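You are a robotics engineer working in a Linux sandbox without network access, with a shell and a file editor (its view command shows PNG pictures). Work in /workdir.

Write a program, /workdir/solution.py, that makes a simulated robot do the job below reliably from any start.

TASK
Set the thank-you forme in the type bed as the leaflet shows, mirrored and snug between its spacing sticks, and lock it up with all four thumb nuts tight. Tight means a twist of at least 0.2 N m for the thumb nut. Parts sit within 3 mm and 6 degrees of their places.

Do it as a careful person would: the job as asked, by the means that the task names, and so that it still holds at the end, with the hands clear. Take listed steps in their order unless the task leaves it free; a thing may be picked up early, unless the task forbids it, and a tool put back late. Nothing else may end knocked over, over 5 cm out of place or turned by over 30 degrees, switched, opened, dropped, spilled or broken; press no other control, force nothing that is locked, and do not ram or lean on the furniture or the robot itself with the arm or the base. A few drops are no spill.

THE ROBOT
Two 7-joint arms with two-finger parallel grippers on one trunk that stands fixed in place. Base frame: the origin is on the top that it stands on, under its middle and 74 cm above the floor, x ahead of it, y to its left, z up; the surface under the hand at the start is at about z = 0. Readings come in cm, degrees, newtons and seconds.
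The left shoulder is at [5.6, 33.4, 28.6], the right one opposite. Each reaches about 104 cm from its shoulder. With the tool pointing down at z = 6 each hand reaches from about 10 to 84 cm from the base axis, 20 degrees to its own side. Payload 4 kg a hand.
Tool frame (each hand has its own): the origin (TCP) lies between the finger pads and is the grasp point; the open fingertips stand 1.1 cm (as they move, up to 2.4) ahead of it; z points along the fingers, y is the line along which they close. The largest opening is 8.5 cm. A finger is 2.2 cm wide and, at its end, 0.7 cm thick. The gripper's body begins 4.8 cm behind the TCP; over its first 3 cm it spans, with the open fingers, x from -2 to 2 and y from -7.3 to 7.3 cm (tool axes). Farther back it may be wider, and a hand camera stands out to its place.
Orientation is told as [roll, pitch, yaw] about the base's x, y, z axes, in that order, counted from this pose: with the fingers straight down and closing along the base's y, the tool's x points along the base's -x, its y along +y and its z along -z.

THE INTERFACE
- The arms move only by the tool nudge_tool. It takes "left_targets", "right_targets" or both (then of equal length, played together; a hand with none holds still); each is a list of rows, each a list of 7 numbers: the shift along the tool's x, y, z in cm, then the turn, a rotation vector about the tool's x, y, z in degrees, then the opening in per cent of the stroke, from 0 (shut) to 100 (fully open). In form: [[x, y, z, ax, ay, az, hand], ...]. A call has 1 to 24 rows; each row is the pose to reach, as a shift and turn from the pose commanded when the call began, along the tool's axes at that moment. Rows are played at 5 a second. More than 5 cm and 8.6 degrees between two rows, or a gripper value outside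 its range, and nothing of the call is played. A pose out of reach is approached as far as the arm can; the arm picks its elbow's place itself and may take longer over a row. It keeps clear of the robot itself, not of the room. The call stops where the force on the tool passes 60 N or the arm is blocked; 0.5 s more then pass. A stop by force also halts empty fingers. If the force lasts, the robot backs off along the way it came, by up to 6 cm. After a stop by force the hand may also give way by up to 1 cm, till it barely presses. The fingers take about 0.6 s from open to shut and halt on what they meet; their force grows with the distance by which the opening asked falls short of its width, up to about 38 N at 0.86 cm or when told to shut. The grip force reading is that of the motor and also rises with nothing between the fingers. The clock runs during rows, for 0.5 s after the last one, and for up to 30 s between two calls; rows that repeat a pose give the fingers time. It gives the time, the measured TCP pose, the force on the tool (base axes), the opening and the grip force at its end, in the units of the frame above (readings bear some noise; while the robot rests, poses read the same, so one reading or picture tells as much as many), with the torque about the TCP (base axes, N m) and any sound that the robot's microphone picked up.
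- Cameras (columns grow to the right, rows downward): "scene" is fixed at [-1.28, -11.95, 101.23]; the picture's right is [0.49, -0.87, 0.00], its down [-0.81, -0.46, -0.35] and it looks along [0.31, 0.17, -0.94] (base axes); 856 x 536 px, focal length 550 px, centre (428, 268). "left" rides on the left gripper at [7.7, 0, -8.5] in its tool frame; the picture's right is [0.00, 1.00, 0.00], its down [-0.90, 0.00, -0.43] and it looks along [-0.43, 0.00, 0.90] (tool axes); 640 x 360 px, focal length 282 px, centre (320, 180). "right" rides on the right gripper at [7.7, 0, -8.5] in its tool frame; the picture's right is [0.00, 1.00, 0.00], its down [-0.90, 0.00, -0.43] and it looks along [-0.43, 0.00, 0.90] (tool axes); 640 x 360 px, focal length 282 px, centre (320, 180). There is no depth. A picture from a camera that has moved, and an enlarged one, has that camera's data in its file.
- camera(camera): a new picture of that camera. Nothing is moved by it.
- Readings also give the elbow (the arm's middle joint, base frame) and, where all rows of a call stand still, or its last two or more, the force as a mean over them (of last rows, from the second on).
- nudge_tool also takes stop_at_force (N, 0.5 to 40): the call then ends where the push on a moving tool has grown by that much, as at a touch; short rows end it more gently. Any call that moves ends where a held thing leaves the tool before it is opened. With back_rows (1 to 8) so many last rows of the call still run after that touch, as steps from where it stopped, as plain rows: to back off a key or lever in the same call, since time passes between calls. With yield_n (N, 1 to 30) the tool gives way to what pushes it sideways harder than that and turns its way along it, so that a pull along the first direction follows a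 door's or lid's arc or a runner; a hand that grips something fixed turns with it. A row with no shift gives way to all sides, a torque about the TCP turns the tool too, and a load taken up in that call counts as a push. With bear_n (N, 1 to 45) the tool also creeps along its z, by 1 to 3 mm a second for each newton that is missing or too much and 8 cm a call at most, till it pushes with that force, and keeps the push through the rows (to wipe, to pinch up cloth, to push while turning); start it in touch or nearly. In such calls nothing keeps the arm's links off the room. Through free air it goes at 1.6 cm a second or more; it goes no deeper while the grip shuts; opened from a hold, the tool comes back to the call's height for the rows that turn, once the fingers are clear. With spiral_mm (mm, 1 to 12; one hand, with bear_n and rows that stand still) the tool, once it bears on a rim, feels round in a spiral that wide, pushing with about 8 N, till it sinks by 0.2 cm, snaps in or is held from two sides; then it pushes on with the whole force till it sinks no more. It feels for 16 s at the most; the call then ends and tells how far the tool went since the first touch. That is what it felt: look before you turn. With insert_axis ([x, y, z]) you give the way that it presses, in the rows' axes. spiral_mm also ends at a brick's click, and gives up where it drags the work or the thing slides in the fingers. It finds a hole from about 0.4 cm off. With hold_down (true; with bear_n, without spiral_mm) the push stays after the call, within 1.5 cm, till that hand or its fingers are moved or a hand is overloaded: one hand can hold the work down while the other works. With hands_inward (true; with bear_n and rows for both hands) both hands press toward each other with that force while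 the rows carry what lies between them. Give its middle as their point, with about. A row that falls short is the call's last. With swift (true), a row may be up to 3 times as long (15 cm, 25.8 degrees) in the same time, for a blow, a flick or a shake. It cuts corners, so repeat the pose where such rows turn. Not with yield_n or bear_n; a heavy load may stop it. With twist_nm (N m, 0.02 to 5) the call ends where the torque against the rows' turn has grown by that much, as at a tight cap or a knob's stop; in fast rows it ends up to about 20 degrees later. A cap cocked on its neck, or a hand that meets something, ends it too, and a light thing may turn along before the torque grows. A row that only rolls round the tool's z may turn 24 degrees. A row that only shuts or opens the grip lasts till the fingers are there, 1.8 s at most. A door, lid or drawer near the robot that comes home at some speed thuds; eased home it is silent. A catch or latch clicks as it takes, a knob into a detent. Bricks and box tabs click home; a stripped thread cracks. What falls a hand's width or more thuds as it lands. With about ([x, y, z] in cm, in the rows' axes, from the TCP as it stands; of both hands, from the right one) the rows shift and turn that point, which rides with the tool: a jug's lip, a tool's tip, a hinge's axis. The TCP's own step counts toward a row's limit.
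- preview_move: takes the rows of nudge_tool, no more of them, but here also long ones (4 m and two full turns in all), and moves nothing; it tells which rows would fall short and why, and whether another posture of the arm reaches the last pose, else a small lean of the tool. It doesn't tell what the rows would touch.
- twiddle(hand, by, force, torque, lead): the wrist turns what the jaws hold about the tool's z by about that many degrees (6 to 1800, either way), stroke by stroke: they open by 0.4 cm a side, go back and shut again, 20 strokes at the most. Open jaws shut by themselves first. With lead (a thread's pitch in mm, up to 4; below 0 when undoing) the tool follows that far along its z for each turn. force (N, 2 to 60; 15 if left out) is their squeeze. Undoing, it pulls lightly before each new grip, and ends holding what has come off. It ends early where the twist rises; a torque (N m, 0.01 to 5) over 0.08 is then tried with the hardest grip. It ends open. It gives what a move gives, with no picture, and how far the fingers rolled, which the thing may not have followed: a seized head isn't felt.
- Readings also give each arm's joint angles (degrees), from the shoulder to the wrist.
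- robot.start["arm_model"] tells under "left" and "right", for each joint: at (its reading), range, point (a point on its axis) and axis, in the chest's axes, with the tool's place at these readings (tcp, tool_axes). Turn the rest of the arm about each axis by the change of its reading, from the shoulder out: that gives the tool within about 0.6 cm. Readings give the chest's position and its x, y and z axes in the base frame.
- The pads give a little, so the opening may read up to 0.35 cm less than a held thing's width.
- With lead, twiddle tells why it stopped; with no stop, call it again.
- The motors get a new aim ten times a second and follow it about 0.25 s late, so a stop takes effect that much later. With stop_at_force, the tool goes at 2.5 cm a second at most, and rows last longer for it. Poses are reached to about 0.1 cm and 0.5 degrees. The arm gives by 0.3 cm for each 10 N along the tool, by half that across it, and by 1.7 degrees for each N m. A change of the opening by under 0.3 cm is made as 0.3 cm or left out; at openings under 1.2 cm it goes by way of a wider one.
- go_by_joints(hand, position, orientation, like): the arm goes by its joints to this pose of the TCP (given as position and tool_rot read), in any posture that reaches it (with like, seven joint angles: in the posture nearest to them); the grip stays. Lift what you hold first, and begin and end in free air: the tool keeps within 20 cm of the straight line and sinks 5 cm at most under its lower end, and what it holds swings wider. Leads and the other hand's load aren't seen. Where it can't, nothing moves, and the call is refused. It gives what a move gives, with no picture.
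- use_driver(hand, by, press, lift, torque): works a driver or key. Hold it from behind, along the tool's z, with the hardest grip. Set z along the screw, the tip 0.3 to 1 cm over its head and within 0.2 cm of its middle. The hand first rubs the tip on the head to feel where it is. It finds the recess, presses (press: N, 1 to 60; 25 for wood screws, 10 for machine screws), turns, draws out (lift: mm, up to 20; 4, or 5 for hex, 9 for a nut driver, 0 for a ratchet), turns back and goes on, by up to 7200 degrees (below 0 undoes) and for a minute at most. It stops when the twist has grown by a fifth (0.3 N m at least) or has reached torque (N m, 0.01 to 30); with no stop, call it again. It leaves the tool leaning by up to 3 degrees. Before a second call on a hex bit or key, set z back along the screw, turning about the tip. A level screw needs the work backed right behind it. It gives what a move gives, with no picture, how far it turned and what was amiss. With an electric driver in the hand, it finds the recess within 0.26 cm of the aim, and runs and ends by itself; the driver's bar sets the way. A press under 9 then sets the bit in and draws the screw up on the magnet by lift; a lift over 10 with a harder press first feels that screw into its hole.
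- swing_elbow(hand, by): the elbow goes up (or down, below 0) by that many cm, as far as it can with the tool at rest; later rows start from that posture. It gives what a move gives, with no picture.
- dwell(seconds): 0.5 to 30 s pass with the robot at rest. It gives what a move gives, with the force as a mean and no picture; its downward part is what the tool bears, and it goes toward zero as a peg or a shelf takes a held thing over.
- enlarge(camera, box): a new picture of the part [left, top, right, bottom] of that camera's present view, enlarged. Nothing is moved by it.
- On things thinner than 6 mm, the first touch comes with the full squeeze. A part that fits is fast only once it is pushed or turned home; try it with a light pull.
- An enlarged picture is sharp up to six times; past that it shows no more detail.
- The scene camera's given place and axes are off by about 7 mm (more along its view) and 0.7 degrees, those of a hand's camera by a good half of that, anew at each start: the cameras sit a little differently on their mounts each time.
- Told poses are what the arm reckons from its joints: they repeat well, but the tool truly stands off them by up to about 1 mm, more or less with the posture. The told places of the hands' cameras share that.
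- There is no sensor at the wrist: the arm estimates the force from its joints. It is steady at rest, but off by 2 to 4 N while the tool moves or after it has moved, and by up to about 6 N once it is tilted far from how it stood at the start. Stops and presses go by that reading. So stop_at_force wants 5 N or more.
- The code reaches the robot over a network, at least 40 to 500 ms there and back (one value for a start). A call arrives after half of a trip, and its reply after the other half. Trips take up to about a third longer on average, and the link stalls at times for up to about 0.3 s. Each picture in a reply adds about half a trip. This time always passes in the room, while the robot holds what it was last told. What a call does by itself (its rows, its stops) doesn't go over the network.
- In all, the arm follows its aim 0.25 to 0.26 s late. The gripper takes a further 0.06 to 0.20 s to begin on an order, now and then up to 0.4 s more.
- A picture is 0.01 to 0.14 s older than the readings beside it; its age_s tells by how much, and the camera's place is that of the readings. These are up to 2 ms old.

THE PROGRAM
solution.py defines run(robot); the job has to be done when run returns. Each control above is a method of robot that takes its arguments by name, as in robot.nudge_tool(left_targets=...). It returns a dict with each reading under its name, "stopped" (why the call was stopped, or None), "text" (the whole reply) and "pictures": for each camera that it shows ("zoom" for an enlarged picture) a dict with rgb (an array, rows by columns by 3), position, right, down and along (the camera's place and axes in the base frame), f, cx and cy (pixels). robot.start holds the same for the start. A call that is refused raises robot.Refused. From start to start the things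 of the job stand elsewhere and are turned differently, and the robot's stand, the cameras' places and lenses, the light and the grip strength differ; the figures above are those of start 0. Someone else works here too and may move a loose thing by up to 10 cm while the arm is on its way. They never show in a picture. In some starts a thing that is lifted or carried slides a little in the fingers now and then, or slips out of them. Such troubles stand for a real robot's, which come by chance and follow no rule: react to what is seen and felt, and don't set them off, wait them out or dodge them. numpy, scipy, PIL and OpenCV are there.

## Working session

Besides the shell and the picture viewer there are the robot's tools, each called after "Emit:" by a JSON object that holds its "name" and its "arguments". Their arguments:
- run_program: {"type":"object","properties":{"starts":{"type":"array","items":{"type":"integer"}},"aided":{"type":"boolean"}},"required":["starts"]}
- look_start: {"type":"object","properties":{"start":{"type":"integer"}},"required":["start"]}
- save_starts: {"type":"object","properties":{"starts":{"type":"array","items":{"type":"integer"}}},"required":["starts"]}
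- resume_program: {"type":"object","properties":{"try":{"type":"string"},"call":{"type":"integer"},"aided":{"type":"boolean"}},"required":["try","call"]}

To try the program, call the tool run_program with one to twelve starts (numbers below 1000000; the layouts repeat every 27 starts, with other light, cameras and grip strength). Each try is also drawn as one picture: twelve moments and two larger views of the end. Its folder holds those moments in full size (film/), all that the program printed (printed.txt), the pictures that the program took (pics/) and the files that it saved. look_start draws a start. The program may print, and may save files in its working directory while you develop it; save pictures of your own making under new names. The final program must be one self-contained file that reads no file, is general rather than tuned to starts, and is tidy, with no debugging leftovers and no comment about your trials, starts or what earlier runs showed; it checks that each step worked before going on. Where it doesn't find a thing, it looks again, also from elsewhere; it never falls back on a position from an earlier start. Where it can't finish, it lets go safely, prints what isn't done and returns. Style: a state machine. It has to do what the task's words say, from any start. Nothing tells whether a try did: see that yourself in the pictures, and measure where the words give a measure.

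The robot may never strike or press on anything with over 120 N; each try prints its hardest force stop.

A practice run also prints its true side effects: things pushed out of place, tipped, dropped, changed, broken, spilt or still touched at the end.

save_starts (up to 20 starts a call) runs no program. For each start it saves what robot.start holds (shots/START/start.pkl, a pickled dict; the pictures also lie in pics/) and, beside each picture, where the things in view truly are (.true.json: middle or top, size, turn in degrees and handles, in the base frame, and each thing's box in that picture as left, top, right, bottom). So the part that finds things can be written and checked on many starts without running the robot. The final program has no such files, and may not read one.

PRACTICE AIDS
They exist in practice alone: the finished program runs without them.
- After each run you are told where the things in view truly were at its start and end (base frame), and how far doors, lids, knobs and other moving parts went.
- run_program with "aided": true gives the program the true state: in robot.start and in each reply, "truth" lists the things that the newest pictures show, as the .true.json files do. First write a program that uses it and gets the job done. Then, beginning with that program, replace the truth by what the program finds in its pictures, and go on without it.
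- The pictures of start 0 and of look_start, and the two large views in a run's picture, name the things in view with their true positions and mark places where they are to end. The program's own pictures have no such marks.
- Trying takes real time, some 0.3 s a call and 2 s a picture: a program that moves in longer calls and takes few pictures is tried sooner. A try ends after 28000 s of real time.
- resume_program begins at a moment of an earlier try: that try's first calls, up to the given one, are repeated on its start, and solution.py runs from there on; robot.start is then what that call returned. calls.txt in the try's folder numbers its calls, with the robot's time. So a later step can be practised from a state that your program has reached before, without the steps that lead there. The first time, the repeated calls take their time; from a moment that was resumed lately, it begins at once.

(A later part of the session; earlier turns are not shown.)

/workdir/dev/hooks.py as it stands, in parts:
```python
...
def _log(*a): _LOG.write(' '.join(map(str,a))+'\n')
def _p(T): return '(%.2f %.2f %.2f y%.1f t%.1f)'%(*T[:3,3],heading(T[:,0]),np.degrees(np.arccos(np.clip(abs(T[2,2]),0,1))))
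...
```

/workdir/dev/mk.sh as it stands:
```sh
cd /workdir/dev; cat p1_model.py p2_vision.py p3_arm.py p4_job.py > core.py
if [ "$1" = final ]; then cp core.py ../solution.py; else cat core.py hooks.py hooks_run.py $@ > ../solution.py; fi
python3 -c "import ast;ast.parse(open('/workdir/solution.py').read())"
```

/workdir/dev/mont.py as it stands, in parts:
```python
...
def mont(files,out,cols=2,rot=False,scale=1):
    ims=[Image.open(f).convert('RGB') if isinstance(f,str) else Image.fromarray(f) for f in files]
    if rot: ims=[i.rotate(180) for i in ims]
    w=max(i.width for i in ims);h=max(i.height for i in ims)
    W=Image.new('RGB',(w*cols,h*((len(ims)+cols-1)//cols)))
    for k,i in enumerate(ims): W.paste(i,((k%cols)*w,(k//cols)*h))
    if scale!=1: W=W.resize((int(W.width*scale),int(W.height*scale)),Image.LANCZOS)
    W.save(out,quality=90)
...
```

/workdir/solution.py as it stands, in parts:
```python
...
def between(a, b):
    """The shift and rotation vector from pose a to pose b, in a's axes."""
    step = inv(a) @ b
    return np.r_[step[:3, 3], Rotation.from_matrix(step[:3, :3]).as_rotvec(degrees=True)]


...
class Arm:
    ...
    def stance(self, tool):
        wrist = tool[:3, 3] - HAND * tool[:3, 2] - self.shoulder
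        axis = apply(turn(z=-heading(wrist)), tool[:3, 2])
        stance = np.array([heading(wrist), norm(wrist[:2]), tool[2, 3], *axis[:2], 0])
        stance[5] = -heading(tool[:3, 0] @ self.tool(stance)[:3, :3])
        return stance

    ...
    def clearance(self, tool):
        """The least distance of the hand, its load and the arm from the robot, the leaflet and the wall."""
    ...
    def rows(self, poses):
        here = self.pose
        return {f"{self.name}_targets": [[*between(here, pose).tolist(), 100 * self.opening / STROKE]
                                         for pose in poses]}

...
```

View /workdir/runs/037_start170/film.png

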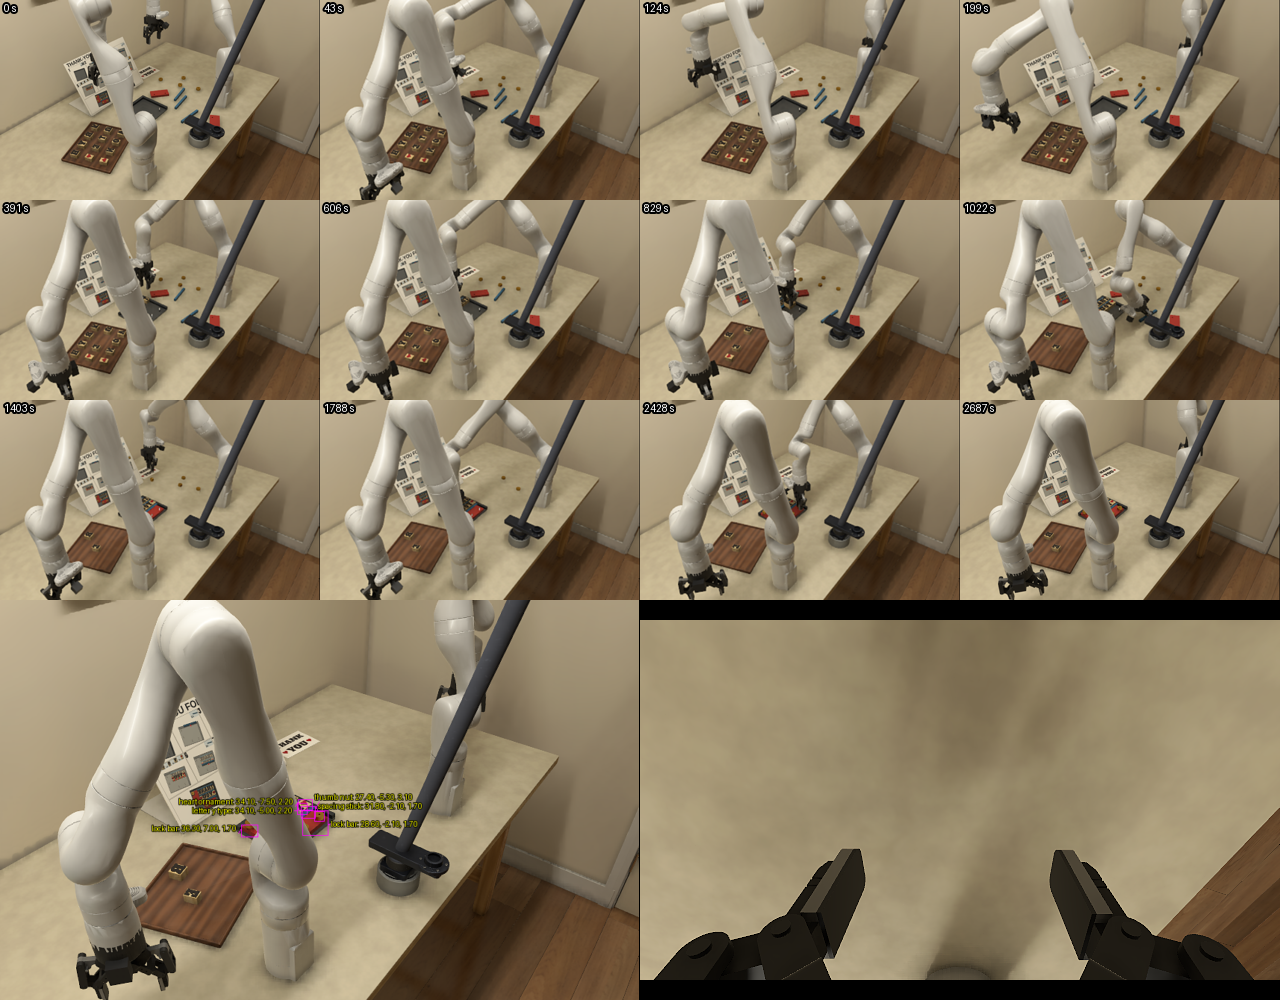

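```bash
cd /workdir/runs; ls 037_start170 037_start170/film; ls 037_start170/pics | tail -8; tail -12 037_start170/calls.txt | cut -c1-200; cat ../dev/mont.py
```

```text
037_start170:
calls.txt
film
film.png
pics
printed.txt
solution.py

037_start170/film:
00_0s.png
01_43s.png
02_124s.png
03_199s.png
04_391s.png
05_606s.png
06_829s.png
07_1022s.png
08_1403s.png
09_1788s.png
10_2428s.png
11_2687s.png
994_zoom.json
994_zoom.png
995_zoom.json
995_zoom.png
998_zoom.json
998_zoom.png
999_zoom.json
999_zoom.png
928 2674.8 s enlarge
929 2675.3 s enlarge
930 2675.9 s enlarge
931 2676.6 s enlarge
932 2677.2 s enlarge
933 2677.7 s enlarge
934 2678.2 s enlarge
935 2678.8 s enlarge
936 2679.3 s enlarge
937 2680.9 s nudge_tool
938 2684.2 s nudge_tool
939 2687.3 s nudge_tool
import sys
from PIL import Image
def mont(files,out,cols=2,rot=False,scale=1):
    ims=[Image.open(f).convert('RGB') if isinstance(f,str) else Image.fromarray(f) for f in files]
    if rot: ims=[i.rotate(180) for i in ims]
    w=max(i.width for i in ims);h=max(i.height for i in ims)
    W=Image.new('RGB',(w*cols,h*((len(ims)+cols-1)//cols)))
    for k,i in enumerate(ims): W.paste(i,((k%cols)*w,(k//cols)*h))
    if scale!=1: W=W.resize((int(W.width*scale),int(W.height*scale)),Image.LANCZOS)
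    W.save(out,quality=90)
if __name__=='__main__':
    mont(sys.argv[4:],sys.argv[1],int(sys.argv[2]),scale=float(sys.argv[3]))
```

```bash
cd /workdir/dev; cat > last.py <<'E'
import sys,glob,re,os
from PIL import Image, ImageDraw
import numpy as np
from mont import mont
ims=[]
for d in sorted(glob.glob('/workdir/runs/%03d_*'%int(sys.argv[1]))):
    L=[l.split() for l in open(d+'/calls.txt') if l[0].isdigit()]
    k=max(i for i,l in enumerate(L) if l[3]=='enlarge')
    while L[k-1][3]=='enlarge': k-=1
    pics=sorted(glob.glob(d+'/pics/*_zoom.png'),key=lambda f:int(os.path.basename(f).split('_')[0]))
    back=sum(l[3]=='enlarge' for l in L[k:])
    im=Image.open(pics[-back]).convert('RGB'); w,h=im.size
    im=im.crop(((w-h*1.15)//2,0,(w+h*1.15)//2,h)).resize((460,400),Image.LANCZOS); ImageDraw.Draw(im).text((4,4),d.split('start')[1],fill=(255,255,0)); ims.append(np.array(im))
mont(ims,'/workdir/v/last%s.png'%sys.argv[1],4)
E
python3 last.py 37
```

```text
(no output)
```

View /workdir/v/last37.png

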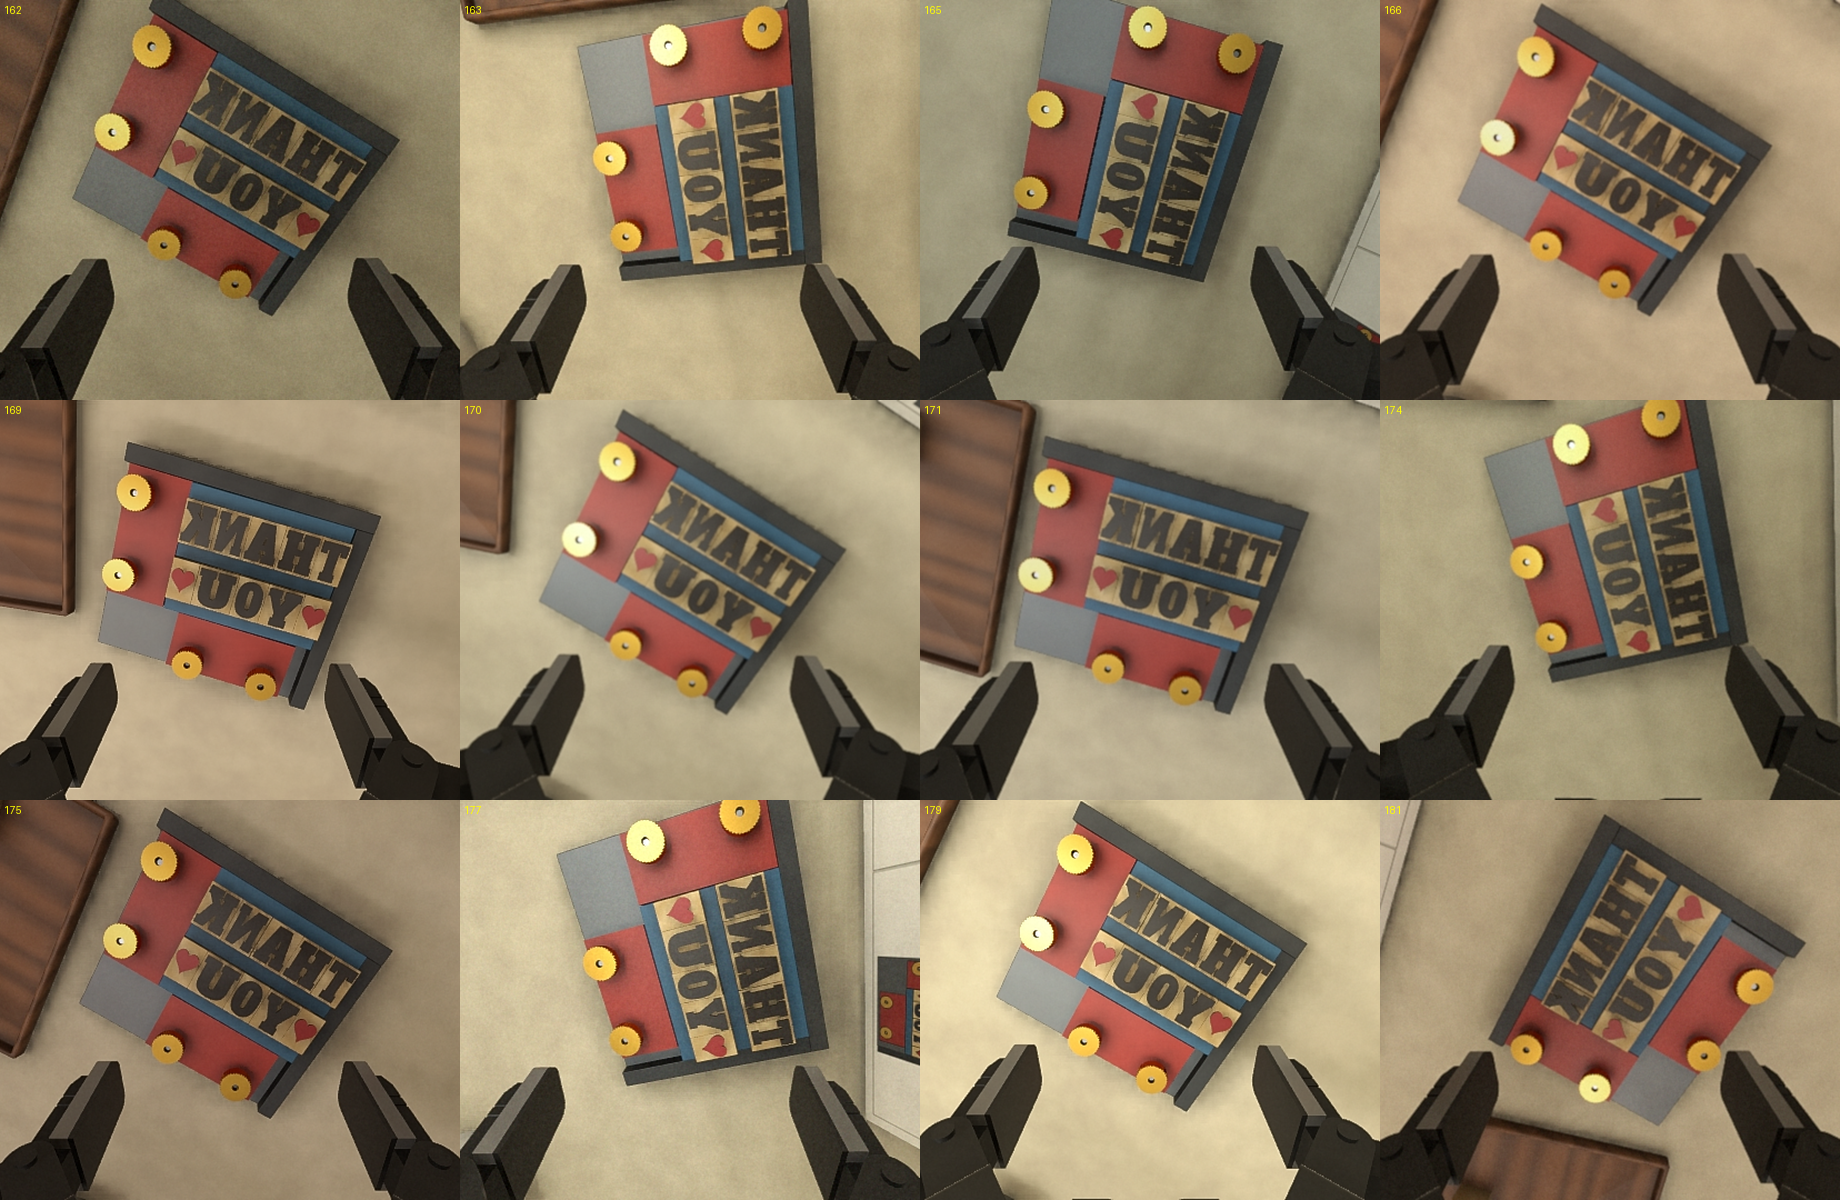

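Emit:
{"name": "run_program", "arguments": {"starts": [191,194,195,199,200,20,21,22,23,24,25,26]}}

```text
start 191: the program ran to its end; ended at 2109 s after 713 calls; force stops 0; side effects: none; picture: runs/038_start191/film.png
truly, at the start (base frame, cm): spacing stick middle [22.4, 24.1, 0.7], turned -103.0 degrees; letter t type middle [55.5, 46.0, 1.7], turned -114.0 degrees; letter h type middle [66.7, 54.2, 1.7], turned 66.0 degrees; letter a type middle [46.7, 43.4, 1.7], turned -111.0 degrees; letter n type middle [51.5, 54.4, 1.7], turned -114.0 degrees; letter k type middle [59.5, 37.7, 1.7], turned 64.0 degrees; spacing stick middle [15.1, 8.3, 0.7], turned -145.0 degrees; heart ornament middle [60.3, 57.0, 1.7], turned -118.0 degrees; letter y type middle [64.3, 48.7, 1.7], turned -114.0 degrees; letter o type middle [49.1, 48.9, 1.7], turned -112.0 degrees; letter u type middle [53.1, 40.6, 1.7], turned 66.0 degrees; heart ornament middle [53.9, 59.8, 1.7], turned 70.0 degrees; spacing stick middle [22.0, 8.4, 0.7], turned -137.0 degrees; lock bar middle [30.4, 4.9, 0.7], turned 121.0 degrees; lock bar middle [4.2, -9.5, 0.7], turned -131.0 degrees; thumb nut middle [1.6, 11.4, 0.8], turned -121.0 degrees
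truly, at the end (base frame, cm): spacing stick middle [42.0, 18.7, 1.7], turned -135.0 degrees; letter t type middle [39.8, 13.3, 2.2], turned -135.0 degrees; letter h type middle [41.6, 15.1, 2.2], turned -135.0 degrees; letter a type middle [43.6, 17.0, 2.2], turned -135.0 degrees; letter n type middle [45.4, 18.9, 2.2], turned -135.0 degrees; letter k type middle [47.2, 20.7, 2.2], turned -135.0 degrees; spacing stick middle [38.7, 22.0, 1.7], turned -135.0 degrees; heart ornament middle [44.1, 24.1, 2.2], turned -135.0 degrees; letter y type middle [38.3, 18.3, 2.2], turned -135.0 degrees; letter o type middle [40.2, 20.2, 2.2], turned -135.0 degrees; letter u type middle [42.2, 22.2, 2.2], turned -135.0 degrees; heart ornament middle [36.5, 16.5, 2.2], turned -135.0 degrees; spacing stick middle [45.2, 15.5, 1.7], turned -135.0 degrees; lock bar middle [48.3, 25.2, 1.7], turned 135.0 degrees; lock bar middle [36.4, 24.3, 1.7], turned -135.0 degrees; thumb nut middle [37.8, 27.4, 3.1], turned -65.0 degrees
The forme is set and locked up.

start 194: the program ran to its end; ended at 1752 s after 651 calls; force stops 0; side effects: none; picture: runs/038_start194/film.png
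truly, at the start (base frame, cm): spacing stick middle [21.5, 20.7, 0.7], turned -121.0 degrees; letter t type middle [58.7, 51.2, 1.7], turned -155.0 degrees; letter h type middle [72.5, 49.9, 1.7], turned 25.0 degrees; letter a type middle [50.3, 55.0, 1.7], turned -152.0 degrees; letter n type middle [61.2, 60.0, 1.7], turned -155.0 degrees; letter k type middle [56.2, 42.3, 1.7], turned 23.0 degrees; spacing stick middle [21.3, 14.2, 0.7], turned -135.0 degrees; heart ornament middle [69.5, 56.2, 1.7], turned -159.0 degrees; letter y type middle [67.0, 47.4, 1.7], turned -155.0 degrees; letter o type middle [55.7, 57.5, 1.7], turned -153.0 degrees; letter u type middle [53.2, 48.6, 1.7], turned 25.0 degrees; heart ornament middle [66.6, 62.6, 1.7], turned 29.0 degrees; spacing stick middle [26.8, 12.1, 0.7], turned -136.0 degrees; lock bar middle [29.2, 32.0, 0.7], turned -129.0 degrees; lock bar middle [19.0, -14.9, 0.7], turned 147.0 degrees; thumb nut middle [27.1, 5.4, 0.8], turned -124.0 degrees
truly, at the end (base frame, cm): spacing stick middle [45.5, 22.2, 1.7], turned -135.0 degrees; letter t type middle [43.3, 16.8, 2.2], turned -135.0 degrees; letter h type middle [45.1, 18.6, 2.2], turned -135.0 degrees; letter a type middle [47.1, 20.6, 2.2], turned -135.0 degrees; letter n type middle [48.9, 22.4, 2.2], turned -135.0 degrees; letter k type middle [50.8, 24.3, 2.2], turned -135.0 degrees; spacing stick middle [42.2, 25.5, 1.7], turned -135.0 degrees; heart ornament middle [40.0, 20.0, 2.2], turned -135.0 degrees; letter y type middle [41.8, 21.8, 2.2], turned -135.0 degrees; letter o type middle [43.7, 23.7, 2.2], turned -135.0 degrees; letter u type middle [45.7, 25.7, 2.2], turned -135.0 degrees; heart ornament middle [47.6, 27.6, 2.2], turned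 -135.0 degrees; spacing stick middle [48.8, 19.0, 1.7], turned -135.0 degrees; lock bar middle [51.8, 28.7, 1.7], turned 135.0 degrees; lock bar middle [40.0, 27.8, 1.7], turned -135.0 degrees; thumb nut middle [55.0, 27.3, 3.1], turned -104.0 degrees
The forme is set and locked up.

start 195: the program ran to its end; ended at 1801 s after 676 calls; force stops 0; side effects: none; picture: runs/038_start195/film.png
truly, at the start (base frame, cm): spacing stick middle [17.5, 17.2, 0.7], turned -106.0 degrees; letter t type middle [53.6, 44.9, 1.7], turned -135.0 degrees; letter h type middle [67.0, 48.6, 1.7], turned 45.0 degrees; letter a type middle [44.4, 45.6, 1.7], turned -132.0 degrees; letter n type middle [52.9, 54.1, 1.7], turned -135.0 degrees; letter k type middle [54.4, 35.7, 1.7], turned 43.0 degrees; spacing stick middle [23.9, 12.2, 0.7], turned -150.0 degrees; heart ornament middle [62.1, 53.5, 1.7], turned -139.0 degrees; letter y type middle [62.8, 44.3, 1.7], turned -135.0 degrees; letter o type middle [48.6, 49.8, 1.7], turned -133.0 degrees; letter u type middle [49.4, 40.7, 1.7], turned 45.0 degrees; heart ornament middle [57.1, 58.4, 1.7], turned 49.0 degrees; spacing stick middle [30.0, 5.0, 0.7], turned 58.0 degrees; lock bar middle [25.8, 31.2, 0.7], turned 75.0 degrees; lock bar middle [36.9, -6.5, 0.7], turned -95.0 degrees; thumb nut middle [8.7, 10.4, 0.8], turned -135.0 degrees
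truly, at the end (base frame, cm): spacing stick middle [42.2, 18.4, 1.7], turned -135.0 degrees; letter t type middle [43.3, 9.7, 2.2], turned -135.0 degrees; letter h type middle [45.2, 11.6, 2.2], turned -135.0 degrees; letter a type middle [47.1, 13.5, 2.2], turned -135.0 degrees; letter n type middle [49.0, 15.4, 2.2], turned -135.0 degrees; letter k type middle [50.8, 17.2, 2.2], turned -135.0 degrees; spacing stick middle [45.5, 15.2, 1.7], turned -135.0 degrees; heart ornament middle [40.0, 12.9, 2.2], turned -135.0 degrees; letter y type middle [41.8, 14.7, 2.2], turned -135.0 degrees; letter o type middle [43.7, 16.6, 2.2], turned -135.0 degrees; letter u type middle [45.7, 18.6, 2.2], turned -135.0 degrees; heart ornament middle [47.6, 20.6, 2.2], turned -135.0 degrees; spacing stick middle [48.8, 11.9, 1.7], turned -135.0 degrees; lock bar middle [51.9, 21.6, 1.7], turned 135.0 degrees; lock bar middle [39.9, 20.8, 1.7], turned -135.0 degrees; thumb nut middle [41.3, 23.8, 3.1], turned -126.0 degrees
The forme is set and locked up.

start 199: the program ran to its end; ended at 2330 s after 746 calls; force stops 0; side effects: none; picture: runs/038_start199/film.png
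truly, at the start (base frame, cm): spacing stick middle [19.6, 29.9, 0.7], turned -97.0 degrees; letter t type middle [64.4, 47.4, 1.7], turned -164.0 degrees; letter h type middle [77.8, 44.0, 1.7], turned 16.0 degrees; letter a type middle [56.7, 52.4, 1.7], turned -161.0 degrees; letter n type middle [68.2, 55.8, 1.7], turned -164.0 degrees; letter k type middle [60.6, 39.0, 1.7], turned 14.0 degrees; spacing stick middle [20.4, 13.9, 0.7], turned -167.0 degrees; heart ornament middle [75.9, 50.7, 1.7], turned -168.0 degrees; letter y type middle [72.1, 42.3, 1.7], turned -164.0 degrees; letter o type middle [62.4, 54.1, 1.7], turned -162.0 degrees; letter u type middle [58.6, 45.7, 1.7], turned 16.0 degrees; heart ornament middle [74.0, 57.5, 1.7], turned 20.0 degrees; spacing stick middle [24.5, 7.0, 0.7], turned -127.0 degrees; lock bar middle [40.5, 6.1, 0.7], turned -8.0 degrees; lock bar middle [26.8, -19.4, 0.7], turned 40.0 degrees; thumb nut middle [11.1, 0.4, 0.8], turned -88.0 degrees
truly, at the end (base frame, cm): spacing stick middle [45.8, 22.0, 1.7], turned -135.0 degrees; letter t type middle [46.9, 13.3, 2.2], turned -135.0 degrees; letter h type middle [48.7, 15.1, 2.2], turned -135.0 degrees; letter a type middle [50.6, 17.1, 2.2], turned -135.0 degrees; letter n type middle [52.5, 18.9, 2.2], turned -135.0 degrees; letter k type middle [54.3, 20.7, 2.2], turned -135.0 degrees; spacing stick middle [49.0, 18.7, 1.7], turned 45.0 degrees; heart ornament middle [43.6, 16.5, 2.2], turned -135.0 degrees; letter y type middle [45.4, 18.3, 2.2], turned -135.0 degrees; letter o type middle [47.3, 20.2, 2.2], turned -135.0 degrees; letter u type middle [49.3, 22.2, 2.2], turned -135.0 degrees; heart ornament middle [51.2, 24.1, 2.2], turned -135.0 degrees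; spacing stick middle [52.3, 15.5, 1.7], turned -135.0 degrees; lock bar middle [55.4, 25.2, 1.7], turned 135.0 degrees; lock bar middle [43.5, 24.2, 1.7], turned -135.0 degrees; thumb nut middle [40.4, 22.9, 3.1], turned -112.0 degrees
The forme is set and locked up.

start 200: the program ran to its end; ended at 1991 s after 713 calls; force stops 0; side effects: none; picture: runs/038_start200/film.png
truly, at the start (base frame, cm): spacing stick middle [16.6, 18.1, 0.7], turned -175.0 degrees; letter t type middle [51.8, 43.0, 1.7], turned -154.0 degrees; letter h type middle [65.7, 42.0, 1.7], turned 26.0 degrees; letter a type middle [43.4, 46.6, 1.7], turned -151.0 degrees; letter n type middle [54.1, 51.9, 1.7], turned -154.0 degrees; letter k type middle [49.6, 34.0, 1.7], turned 24.0 degrees; spacing stick middle [17.2, 5.9, 0.7], turned -153.0 degrees; heart ornament middle [62.6, 48.3, 1.7], turned -158.0 degrees; letter y type middle [60.3, 39.4, 1.7], turned -154.0 degrees; letter o type middle [48.7, 49.2, 1.7], turned -152.0 degrees; letter u type middle [46.5, 40.3, 1.7], turned 26.0 degrees; heart ornament middle [59.5, 54.6, 1.7], turned 30.0 degrees; spacing stick middle [23.9, 3.2, 0.7], turned -126.0 degrees; lock bar middle [29.8, -2.8, 0.7], turned -156.0 degrees; lock bar middle [6.3, -18.2, 0.7], turned 137.0 degrees; thumb nut middle [7.7, -8.4, 0.8], turned 144.0 degrees
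truly, at the end (base frame, cm): spacing stick middle [38.7, 14.9, 1.7], turned 45.0 degrees; letter t type middle [39.8, 6.2, 2.2], turned -135.0 degrees; letter h type middle [41.6, 8.1, 2.2], turned -135.0 degrees; letter a type middle [43.5, 10.0, 2.2], turned -135.0 degrees; letter n type middle [45.4, 11.8, 2.2], turned -135.0 degrees; letter k type middle [47.2, 13.6, 2.2], turned -135.0 degrees; spacing stick middle [42.0, 11.7, 1.7], turned -135.0 degrees; heart ornament middle [36.5, 9.4, 2.2], turned -135.0 degrees; letter y type middle [38.3, 11.3, 2.2], turned -135.0 degrees; letter o type middle [40.2, 13.1, 2.2], turned -135.0 degrees; letter u type middle [42.2, 15.1, 2.2], turned -135.0 degrees; heart ornament middle [44.1, 17.0, 2.2], turned -135.0 degrees; spacing stick middle [45.2, 8.4, 1.7], turned -135.0 degrees; lock bar middle [48.3, 18.1, 1.7], turned 135.0 degrees; lock bar middle [36.4, 17.2, 1.7], turned -136.0 degrees; thumb nut middle [33.3, 15.8, 3.1], turned -37.0 degrees
The forme is set and locked up.

start 20: the program ran to its end; ended at 2437 s after 781 calls; force stops 0; side effects: none; picture: runs/038_start20/film.png
truly, at the start (base frame, cm): spacing stick middle [16.1, -24.3, 0.7], turned -91.0 degrees; letter t type middle [29.6, 27.5, 1.7], turned -110.0 degrees; letter h type middle [40.4, 36.3, 1.7], turned 70.0 degrees; letter a type middle [20.9, 24.4, 1.7], turned -107.0 degrees; letter n type middle [25.1, 35.6, 1.7], turned -110.0 degrees; letter k type middle [34.1, 19.5, 1.7], turned 68.0 degrees; spacing stick middle [19.8, -9.6, 0.7], turned -79.0 degrees; heart ornament middle [33.8, 38.8, 1.7], turned -114.0 degrees; letter y type middle [38.3, 30.7, 1.7], turned -110.0 degrees; letter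 o type middle [23.0, 30.0, 1.7], turned -108.0 degrees; letter u type middle [27.5, 21.9, 1.7], turned 70.0 degrees; heart ornament middle [27.2, 41.2, 1.7], turned 74.0 degrees; spacing stick middle [27.5, -25.0, 0.7], turned -112.0 degrees; lock bar middle [39.7, -22.3, 0.7], turned 166.0 degrees; lock bar middle [46.6, -46.3, 0.7], turned 136.0 degrees; thumb nut middle [8.8, -25.5, 0.8], turned -117.0 degrees
truly, at the end (base frame, cm): spacing stick middle [31.8, -2.1, 1.7], turned -90.0 degrees; letter t type middle [38.7, -7.4, 2.2], turned -90.0 degrees; letter h type middle [38.7, -4.8, 2.2], turned -90.0 degrees; letter a type middle [38.7, -2.1, 2.2], turned -90.0 degrees; letter n type middle [38.7, 0.5, 2.2], turned -90.0 degrees; letter k type middle [38.7, 3.1, 2.2], turned -90.0 degrees; spacing stick middle [41.0, -2.1, 1.7], turned -90.0 degrees; heart ornament middle [34.1, -7.5, 2.2], turned -90.0 degrees; letter y type middle [34.1, -5.0, 2.2], turned -90.0 degrees; letter o type middle [34.1, -2.3, 2.2], turned -90.0 degrees; letter u type middle [34.1, 0.5, 2.2], turned -90.0 degrees; heart ornament middle [34.1, 3.2, 2.2], turned -90.0 degrees; spacing stick middle [36.4, -2.1, 1.7], turned -90.0 degrees; lock bar middle [36.4, 7.0, 1.7], turned 180.0 degrees; lock bar middle [28.6, -2.1, 1.7], turned -90.0 degrees; thumb nut middle [33.2, 8.2, 3.1], turned -103.0 degrees
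The forme is set and locked up.

start 21: the program ran to its end; ended at 2449 s after 950 calls; force stops 0; side effects: none; picture: runs/038_start21/film.png
truly, at the start (base frame, cm): spacing stick middle [15.0, 27.5, 0.7], turned -164.0 degrees; letter t type middle [67.4, 40.5, 1.7], turned -136.0 degrees; letter h type middle [80.9, 43.8, 1.7], turned 44.0 degrees; letter a type middle [58.2, 41.4, 1.7], turned -133.0 degrees; letter n type middle [66.8, 49.7, 1.7], turned -136.0 degrees; letter k type middle [67.9, 31.3, 1.7], turned 42.0 degrees; spacing stick middle [19.0, 14.5, 0.7], turned -118.0 degrees; heart ornament middle [76.0, 48.9, 1.7], turned -140.0 degrees; letter y type middle [76.5, 39.7, 1.7], turned -136.0 degrees; letter o type middle [62.5, 45.5, 1.7], turned -134.0 degrees; letter u type middle [63.1, 36.3, 1.7], turned 44.0 degrees; heart ornament middle [71.1, 53.9, 1.7], turned 48.0 degrees; spacing stick middle [27.0, 7.6, 0.7], turned -127.0 degrees; lock bar middle [40.3, 8.4, 0.7], turned -47.0 degrees; lock bar middle [34.1, 41.4, 0.7], turned 54.0 degrees; thumb nut middle [10.7, 3.0, 0.8], turned -142.0 degrees
truly, at the end (base frame, cm): spacing stick middle [42.2, 25.5, 1.7], turned 45.0 degrees; letter t type middle [43.3, 16.8, 2.2], turned -135.0 degrees; letter h type middle [45.1, 18.6, 2.2], turned -135.0 degrees; letter a type middle [47.1, 20.6, 2.2], turned -135.0 degrees; letter n type middle [48.9, 22.4, 2.2], turned -135.0 degrees; letter k type middle [50.7, 24.2, 2.2], turned -135.0 degrees; spacing stick middle [45.5, 22.2, 1.7], turned -135.0 degrees; heart ornament middle [47.6, 27.6, 2.2], turned -135.0 degrees; letter y type middle [41.8, 21.8, 2.2], turned -135.0 degrees; letter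 o type middle [43.7, 23.7, 2.2], turned -135.0 degrees; letter u type middle [45.7, 25.7, 2.2], turned -135.0 degrees; heart ornament middle [40.0, 20.0, 2.2], turned -135.0 degrees; spacing stick middle [48.8, 19.0, 1.7], turned 45.0 degrees; lock bar middle [39.9, 27.7, 1.7], turned -135.0 degrees; lock bar middle [51.9, 28.7, 1.7], turned 135.0 degrees; thumb nut middle [36.8, 26.4, 3.1], turned -80.0 degrees
carry: the part has slipped out of the fingers
carry: the part has slipped out of the fingers
carry: the part has slipped out of the fingers
carry: the part has slipped out of the fingers
carry: the part has slipped out of the fingers
The forme is set and locked up.

start 22: the program ran to its end; ended at 1783 s after 973 calls; force stops 0; side effects: none; picture: runs/038_start22/film.png
truly, at the start (base frame, cm): spacing stick middle [16.9, 16.1, 0.7], turned -142.0 degrees; letter t type middle [68.0, 36.1, 1.7], turned -139.0 degrees; letter h type middle [81.6, 38.7, 1.7], turned 41.0 degrees; letter a type middle [58.8, 37.3, 1.7], turned -136.0 degrees; letter n type middle [67.8, 45.3, 1.7], turned -139.0 degrees; letter k type middle [68.1, 26.8, 1.7], turned 39.0 degrees; spacing stick middle [18.7, 5.9, 0.7], turned -142.0 degrees; heart ornament middle [77.0, 44.0, 1.7], turned -143.0 degrees; letter y type middle [77.1, 34.8, 1.7], turned -139.0 degrees; letter o type middle [63.3, 41.3, 1.7], turned -137.0 degrees; letter u type middle [63.5, 32.1, 1.7], turned 41.0 degrees; heart ornament middle [72.3, 49.2, 1.7], turned 45.0 degrees; spacing stick middle [26.2, 4.2, 0.7], turned -135.0 degrees; lock bar middle [20.3, 33.5, 0.7], turned -85.0 degrees; lock bar middle [33.3, -7.0, 0.7], turned -118.0 degrees; thumb nut middle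 [13.7, -7.4, 0.8], turned -120.0 degrees
truly, at the end (base frame, cm): spacing stick middle [42.3, 18.4, 1.7], turned -135.0 degrees; letter t type middle [43.3, 9.7, 2.2], turned -135.0 degrees; letter h type middle [45.2, 11.5, 2.2], turned -135.0 degrees; letter a type middle [47.1, 13.5, 2.2], turned -135.0 degrees; letter n type middle [48.9, 15.3, 2.2], turned -135.0 degrees; letter k type middle [50.8, 17.2, 2.2], turned -135.0 degrees; spacing stick middle [45.5, 15.2, 1.7], turned -135.0 degrees; heart ornament middle [40.0, 12.9, 2.2], turned -135.0 degrees; letter y type middle [41.8, 14.7, 2.2], turned -135.0 degrees; letter o type middle [43.7, 16.6, 2.2], turned -135.0 degrees; letter u type middle [45.7, 18.6, 2.2], turned -135.0 degrees; heart ornament middle [47.7, 20.5, 2.2], turned -135.0 degrees; spacing stick middle [48.8, 11.9, 1.7], turned -135.0 degrees; lock bar middle [51.8, 21.6, 1.7], turned 135.0 degrees; lock bar middle [40.0, 20.8, 1.7], turned -135.0 degrees; thumb nut middle [13.7, -7.4, 0.8], turned -120.0 degrees
approach: the arm fell short
approach: the arm fell short
approach: the arm fell short
approach: the arm fell short
approach: the arm fell short
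approach: the arm fell short
approach: the arm fell short
Not done: thumb nut 1, thumb nut 2, thumb nut 3, thumb nut 4.

start 23: the program ran to its end; ended at 1856 s after 730 calls; force stops 0; side effects: none; picture: runs/038_start23/film.png
truly, at the start (base frame, cm): spacing stick middle [21.7, -16.2, 0.7], turned -62.0 degrees; letter t type middle [33.6, 30.6, 1.7], turned -89.0 degrees; letter h type middle [40.5, 42.6, 1.7], turned 91.0 degrees; letter a type middle [26.7, 24.5, 1.7], turned -86.0 degrees; letter n type middle [26.6, 36.5, 1.7], turned -89.0 degrees; letter k type middle [40.7, 24.6, 1.7], turned 89.0 degrees; spacing stick middle [28.2, -14.5, 0.7], turned -83.0 degrees; heart ornament middle [33.5, 42.6, 1.7], turned -93.0 degrees; letter y type middle [40.6, 36.6, 1.7], turned -89.0 degrees; letter o type middle [26.6, 30.5, 1.7], turned -87.0 degrees; letter u type middle [33.7, 24.6, 1.7], turned 91.0 degrees; heart ornament middle [26.5, 42.5, 1.7], turned 95.0 degrees; spacing stick middle [36.4, -22.6, 0.7], turned -90.0 degrees; lock bar middle [45.3, -20.5, 0.7], turned 69.0 degrees; lock bar middle [25.5, -39.0, 0.7], turned -159.0 degrees; thumb nut middle [22.8, -31.1, 0.8], turned -66.0 degrees
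truly, at the end (base frame, cm): spacing stick middle [36.8, 2.9, 1.7], turned -90.0 degrees; letter h type middle [43.7, 0.1, 2.2], turned -90.0 degrees; letter a type middle [43.7, 2.9, 2.2], turned -90.0 degrees; letter n type middle [43.8, 5.5, 2.2], turned -90.0 degrees; letter k type middle [43.8, 8.1, 2.2], turned -90.0 degrees; spacing stick middle [46.0, 2.9, 1.7], turned -90.0 degrees; heart ornament middle [39.1, -2.5, 2.2], turned -90.0 degrees; letter y type middle [39.1, 0.0, 2.2], turned -90.0 degrees; letter o type middle [39.1, 2.7, 2.2], turned -90.0 degrees; letter u type middle [39.2, 5.5, 2.2], turned -90.0 degrees; heart ornament middle [39.2, 8.2, 2.2], turned -90.0 degrees; spacing stick middle [41.4, 2.9, 1.7], turned -90.0 degrees; lock bar middle [41.4, 12.0, 1.7], turned 179.0 degrees; lock bar middle [33.6, 2.9, 1.7], turned -90.0 degrees; thumb nut middle [32.4, 6.1, 3.1], turned -132.0 degrees; thumb nut middle [32.4, -0.3, 3.1], turned 104.0 degrees
put_down: the part has slipped out of the fingers
carry: the part has slipped out of the fingers
The forme is set and locked up.

start 24: the program ran to its end; ended at 1885 s after 659 calls; force stops 0; side effects: none; picture: runs/038_start24/film.png
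truly, at the start (base frame, cm): spacing stick middle [20.6, 28.3, 0.7], turned -112.0 degrees; letter t type middle [62.0, 40.7, 1.7], turned -167.0 degrees; letter h type middle [75.3, 36.5, 1.7], turned 13.0 degrees; letter a type middle [54.6, 46.2, 1.7], turned -164.0 degrees; letter n type middle [66.4, 48.8, 1.7], turned -167.0 degrees; letter k type middle [57.7, 32.5, 1.7], turned 11.0 degrees; spacing stick middle [20.1, 9.0, 0.7], turned -125.0 degrees; heart ornament middle [73.8, 43.3, 1.7], turned -171.0 degrees; letter y type middle [69.4, 35.2, 1.7], turned -167.0 degrees; letter o type middle [60.5, 47.5, 1.7], turned -165.0 degrees; letter u type middle [56.2, 39.3, 1.7], turned 13.0 degrees; heart ornament middle [72.2, 50.1, 1.7], turned 17.0 degrees; spacing stick middle [25.5, 7.8, 0.7], turned -138.0 degrees; lock bar middle [19.7, -19.1, 0.7], turned 117.0 degrees; lock bar middle [35.3, -8.4, 0.7], turned 108.0 degrees; thumb nut middle [8.8, 5.8, 0.8], turned -139.0 degrees
truly, at the end (base frame, cm): spacing stick middle [42.2, 18.4, 1.7], turned -135.0 degrees; letter t type middle [43.3, 9.7, 2.2], turned -135.0 degrees; letter h type middle [45.1, 11.6, 2.2], turned -135.0 degrees; letter a type middle [47.1, 13.5, 2.2], turned -135.0 degrees; letter n type middle [48.9, 15.3, 2.2], turned -135.0 degrees; letter k type middle [50.8, 17.1, 2.2], turned -135.0 degrees; spacing stick middle [45.5, 15.2, 1.7], turned 45.0 degrees; heart ornament middle [40.0, 13.0, 2.2], turned -135.0 degrees; letter y type middle [41.8, 14.8, 2.2], turned -135.0 degrees; letter o type middle [43.7, 16.6, 2.2], turned -135.0 degrees; letter u type middle [45.7, 18.6, 2.2], turned -135.0 degrees; heart ornament middle [47.6, 20.5, 2.2], turned -135.0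 degrees; spacing stick middle [48.7, 11.9, 1.7], turned 45.0 degrees; lock bar middle [40.0, 20.7, 1.7], turned -135.0 degrees; lock bar middle [51.9, 21.7, 1.7], turned 135.0 degrees; thumb nut middle [41.4, 23.8, 3.1], turned -157.0 degrees
The forme is set and locked up.

start 25: the program ran to its end; ended at 2070 s after 758 calls; force stops 0; side effects: none; picture: runs/038_start25/film.png
truly, at the start (base frame, cm): spacing stick middle [24.2, -25.0, 0.7], turned -92.0 degrees; letter t type middle [36.0, 20.0, 1.7], turned -75.0 degrees; letter h type middle [39.7, 33.4, 1.7], turned 105.0 degrees; letter a type middle [30.8, 12.4, 1.7], turned -72.0 degrees; letter k type middle [44.4, 16.0, 1.7], turned 103.0 degrees; spacing stick middle [29.2, -25.0, 0.7], turned -107.0 degrees; heart ornament middle [33.0, 31.6, 1.7], turned -79.0 degrees; letter y type middle [41.3, 27.6, 1.7], turned -75.0 degrees; letter o type middle [29.3, 18.2, 1.7], turned -73.0 degrees; letter u type middle [37.6, 14.2, 1.7], turned 105.0 degrees; spacing stick middle [37.0, -25.9, 0.7], turned -86.0 degrees; lock bar middle [45.5, -24.2, 0.7], turned -3.0 degrees; lock bar middle [52.9, -52.1, 0.7], turned -61.0 degrees; thumb nut middle [24.1, -40.5, 0.8], turned -87.0 degrees; thumb nut middle [42.1, -30.7, 0.8], turned -90.0 degrees; thumb nut middle [29.4, -40.0, 0.8], turned -93.0 degrees
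truly, at the end (base frame, cm): spacing stick middle [36.8, -7.1, 1.7], turned -90.0 degrees; letter t type middle [43.7, -12.4, 2.2], turned -90.0 degrees; letter h type middle [43.7, -9.9, 2.2], turned -90.0 degrees; letter a type middle [43.7, -7.1, 2.2], turned -90.0 degrees; letter n type middle [43.7, -4.5, 2.2], turned -90.0 degrees; letter k type middle [43.7, -1.9, 2.2], turned -90.0 degrees; spacing stick middle [41.4, -7.1, 1.7], turned -90.0 degrees; heart ornament middle [39.1, -1.8, 2.2], turned -90.0 degrees; letter y type middle [39.1, -10.0, 2.2], turned -90.0 degrees; letter o type middle [39.1, -7.3, 2.2], turned -90.0 degrees; letter u type middle [39.1, -4.5, 2.2], turned -90.0 degrees; spacing stick middle [46.0, -7.1, 1.7], turned -90.0 degrees; lock bar middle [41.4, 2.0, 1.7], turned -180.0 degrees; lock bar middle [33.6, -7.1, 1.7], turned -90.0 degrees; thumb nut middle [32.4, -3.9, 3.1], turned -1.0 degrees; thumb nut middle [44.6, 3.2, 3.1], turned -15.0 degrees
carry: the part has slipped out of the fingers
carry: the part has slipped out of the fingers
The forme is set and locked up.

start 26: the program ran to its end; ended at 1774 s after 682 calls; force stops 0; side effects: none; picture: runs/038_start26/film.png
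truly, at the start (base frame, cm): spacing stick middle [23.2, 21.6, 0.7], turned -111.0 degrees; letter t type middle [61.4, 38.5, 1.7], turned -136.0 degrees; letter h type middle [74.9, 41.7, 1.7], turned 44.0 degrees; letter a type middle [52.2, 39.4, 1.7], turned -133.0 degrees; letter n type middle [60.9, 47.7, 1.7], turned -136.0 degrees; letter k type middle [61.9, 29.3, 1.7], turned 42.0 degrees; spacing stick middle [21.0, 9.1, 0.7], turned -152.0 degrees; heart ornament middle [70.1, 46.8, 1.7], turned -140.0 degrees; letter y type middle [70.5, 37.6, 1.7], turned -136.0 degrees; letter o type middle [56.5, 43.6, 1.7], turned -134.0 degrees; letter u type middle [57.0, 34.4, 1.7], turned 44.0 degrees; heart ornament middle [65.2, 51.8, 1.7], turned 48.0 degrees; spacing stick middle [25.5, 3.5, 0.7], turned -134.0 degrees; lock bar middle [17.7, -20.7, 0.7], turned -100.0 degrees; lock bar middle [33.2, -0.8, 0.7], turned -97.0 degrees; thumb nut middle [10.5, 17.3, 0.8], turned -150.0 degrees
truly, at the end (base frame, cm): spacing stick middle [45.5, 15.2, 1.7], turned -135.0 degrees; letter t type middle [43.4, 9.8, 2.2], turned -135.0 degrees; letter h type middle [45.2, 11.6, 2.2], turned -135.0 degrees; letter a type middle [47.1, 13.5, 2.2], turned -135.0 degrees; letter n type middle [48.9, 15.4, 2.2], turned -135.0 degrees; letter k type middle [50.8, 17.2, 2.2], turned -135.0 degrees; spacing stick middle [42.2, 18.4, 1.7], turned -135.0 degrees; heart ornament middle [40.0, 12.9, 2.2], turned -135.0 degrees; letter y type middle [41.8, 14.8, 2.2], turned -135.0 degrees; letter o type middle [43.7, 16.6, 2.2], turned -135.0 degrees; letter u type middle [45.7, 18.6, 2.2], turned -135.0 degrees; heart ornament middle [47.6, 20.6, 2.2], turned -135.0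 degrees; lock bar middle [39.9, 20.7, 1.7], turned -135.0 degrees; lock bar middle [51.9, 21.6, 1.7], turned 135.0 degrees; thumb nut middle [50.4, 24.7, 3.1], turned 46.0 degrees; thumb nut middle [36.8, 19.3, 3.1], turned 173.0 degrees
carry: the part has slipped out of the fingers
The forme is set and locked up.
```

```bash
cd /workdir/runs/038_start22; md5sum solution.py ../../solution.py; cat printed.txt; wc -l calls.txt; head -3 calls.txt; ls pics | wc -l; cd /workdir/dev; python3 last.py 38; sed -n 100,130p hooks_run.py; ls
```

```text
63eae9d07b1a21a317496c53acd50174  solution.py
63eae9d07b1a21a317496c53acd50174  ../../solution.py
approach: the arm fell short
approach: the arm fell short
approach: the arm fell short
approach: the arm fell short
approach: the arm fell short
approach: the arm fell short
approach: the arm fell short
Not done: thumb nut 1, thumb nut 2, thumb nut 3, thumb nut 4.
972 calls.txt
1 0.2 s camera
2 0.6 s camera
3 5.3 s nudge_tool
420
def run(robot):
    job=_JOB[0]=Job(robot)
    _RNG[0]=np.random.default_rng(int(abs(sum(robot.start['left_position']))*100)+int(_T0)//3600)
    _setup(robot)
    if _RESUME: _restore(job,_RESUME)
    try: job.run()
    except Exception: _log(_tb.format_exc())
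    if job.bed is not None: _log('BED',job.bed[0,3],job.bed[1,3],heading(job.bed[:,0]))
    _log('END real %.0f'%(_time.time()-_T0))
    _dump()
cal0.npy
core.py
core_old.py
cs.py
cs2.py
dry.py
dry.sh
e.py
e1.py
e10.py
e11.py
e12.py
e2.py
e3.py
e4.py
e5.py
e6.py
e7.py
e8.py
e9.py
ed.py
ex.py
exv.py
hooks.py
hooks_run.py
hooks_survey.py
l1.py
l2.py
l3.py
l4.py
l5.py
l6.py
l7.py
l8.py
l9.py
last.py
lay.pkl
lay.py
lib0.py
m1.py
m2.py
m3.py
mc1.py
mc2.py
mc3.py
meas.py
mk.sh
mkinj.py
mkres.py
mont.py
old12
old13
old14
old19
old21
old24
old25
p1_model.py
p2_vision.py
p3_arm.py
p4_job.py
rl.py
sil13.pkl
sl.sh
slides.py
sm.py
t1.py
t10.py
t11.py
t12.py
t13.py
t14.py
t15.py
t16.py
t17.py
t18.py
t19.py
t2.py
t3.py
t4.py
t5.py
t6.py
t7.py
t8.py
t9.py
tq.py
tq2.py
tq3.py
truebeds.pkl
why.py
x1.py
x2.py
x3.py
x4.py
x5.py
x6.py
x7.py
x8.py
x9.py
x_inj.py
x_res.py
```

View /workdir/runs/038_start22/film.png

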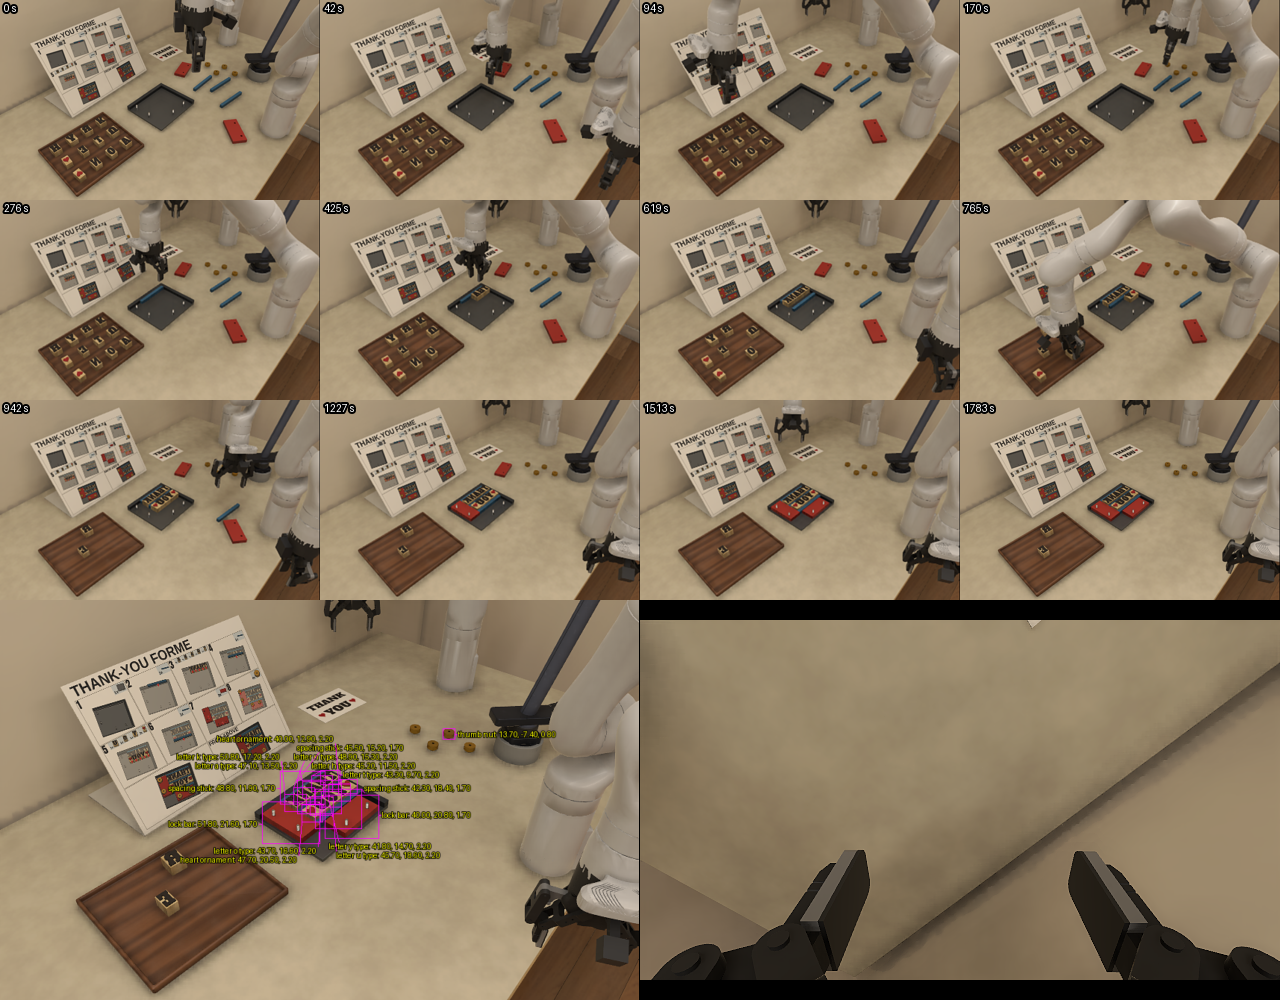

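```bash
cd /workdir/dev; cp ../solution.py /workdir/dev/final_v1.py; cat > x10.py <<'E'

_travel=Arm.travel
def _travel2(self,goal,step=4.5):
    try: return _travel(self,goal,step)
    except Trouble as e:
        if 'short' in str(e):
            r=self.rig.readings
            _log('SHORT',self.name,'goal',_p(goal),self.stance(goal).round(2).tolist(),'at',_p(self.pose),self.stance(self.pose).round(2).tolist(),'err',between(self.pose,goal).round(2).tolist(),'clear %.1f'%self.clearance(goal),'q',r[self.name+'_joint angles'],'elbow',r[self.name+'_elbow'])
            _log('TEXT',r['text'][:700].replace('\n',' | '))
            _N[0]+=1; _log('PREVIEW',self.rig.robot.preview_move(**self.rows([goal]))['text'][:700].replace('\n',' | '))
        raise
Arm.travel=_travel2
E
sh mk.sh x10.py
```

```text
(no output)
```

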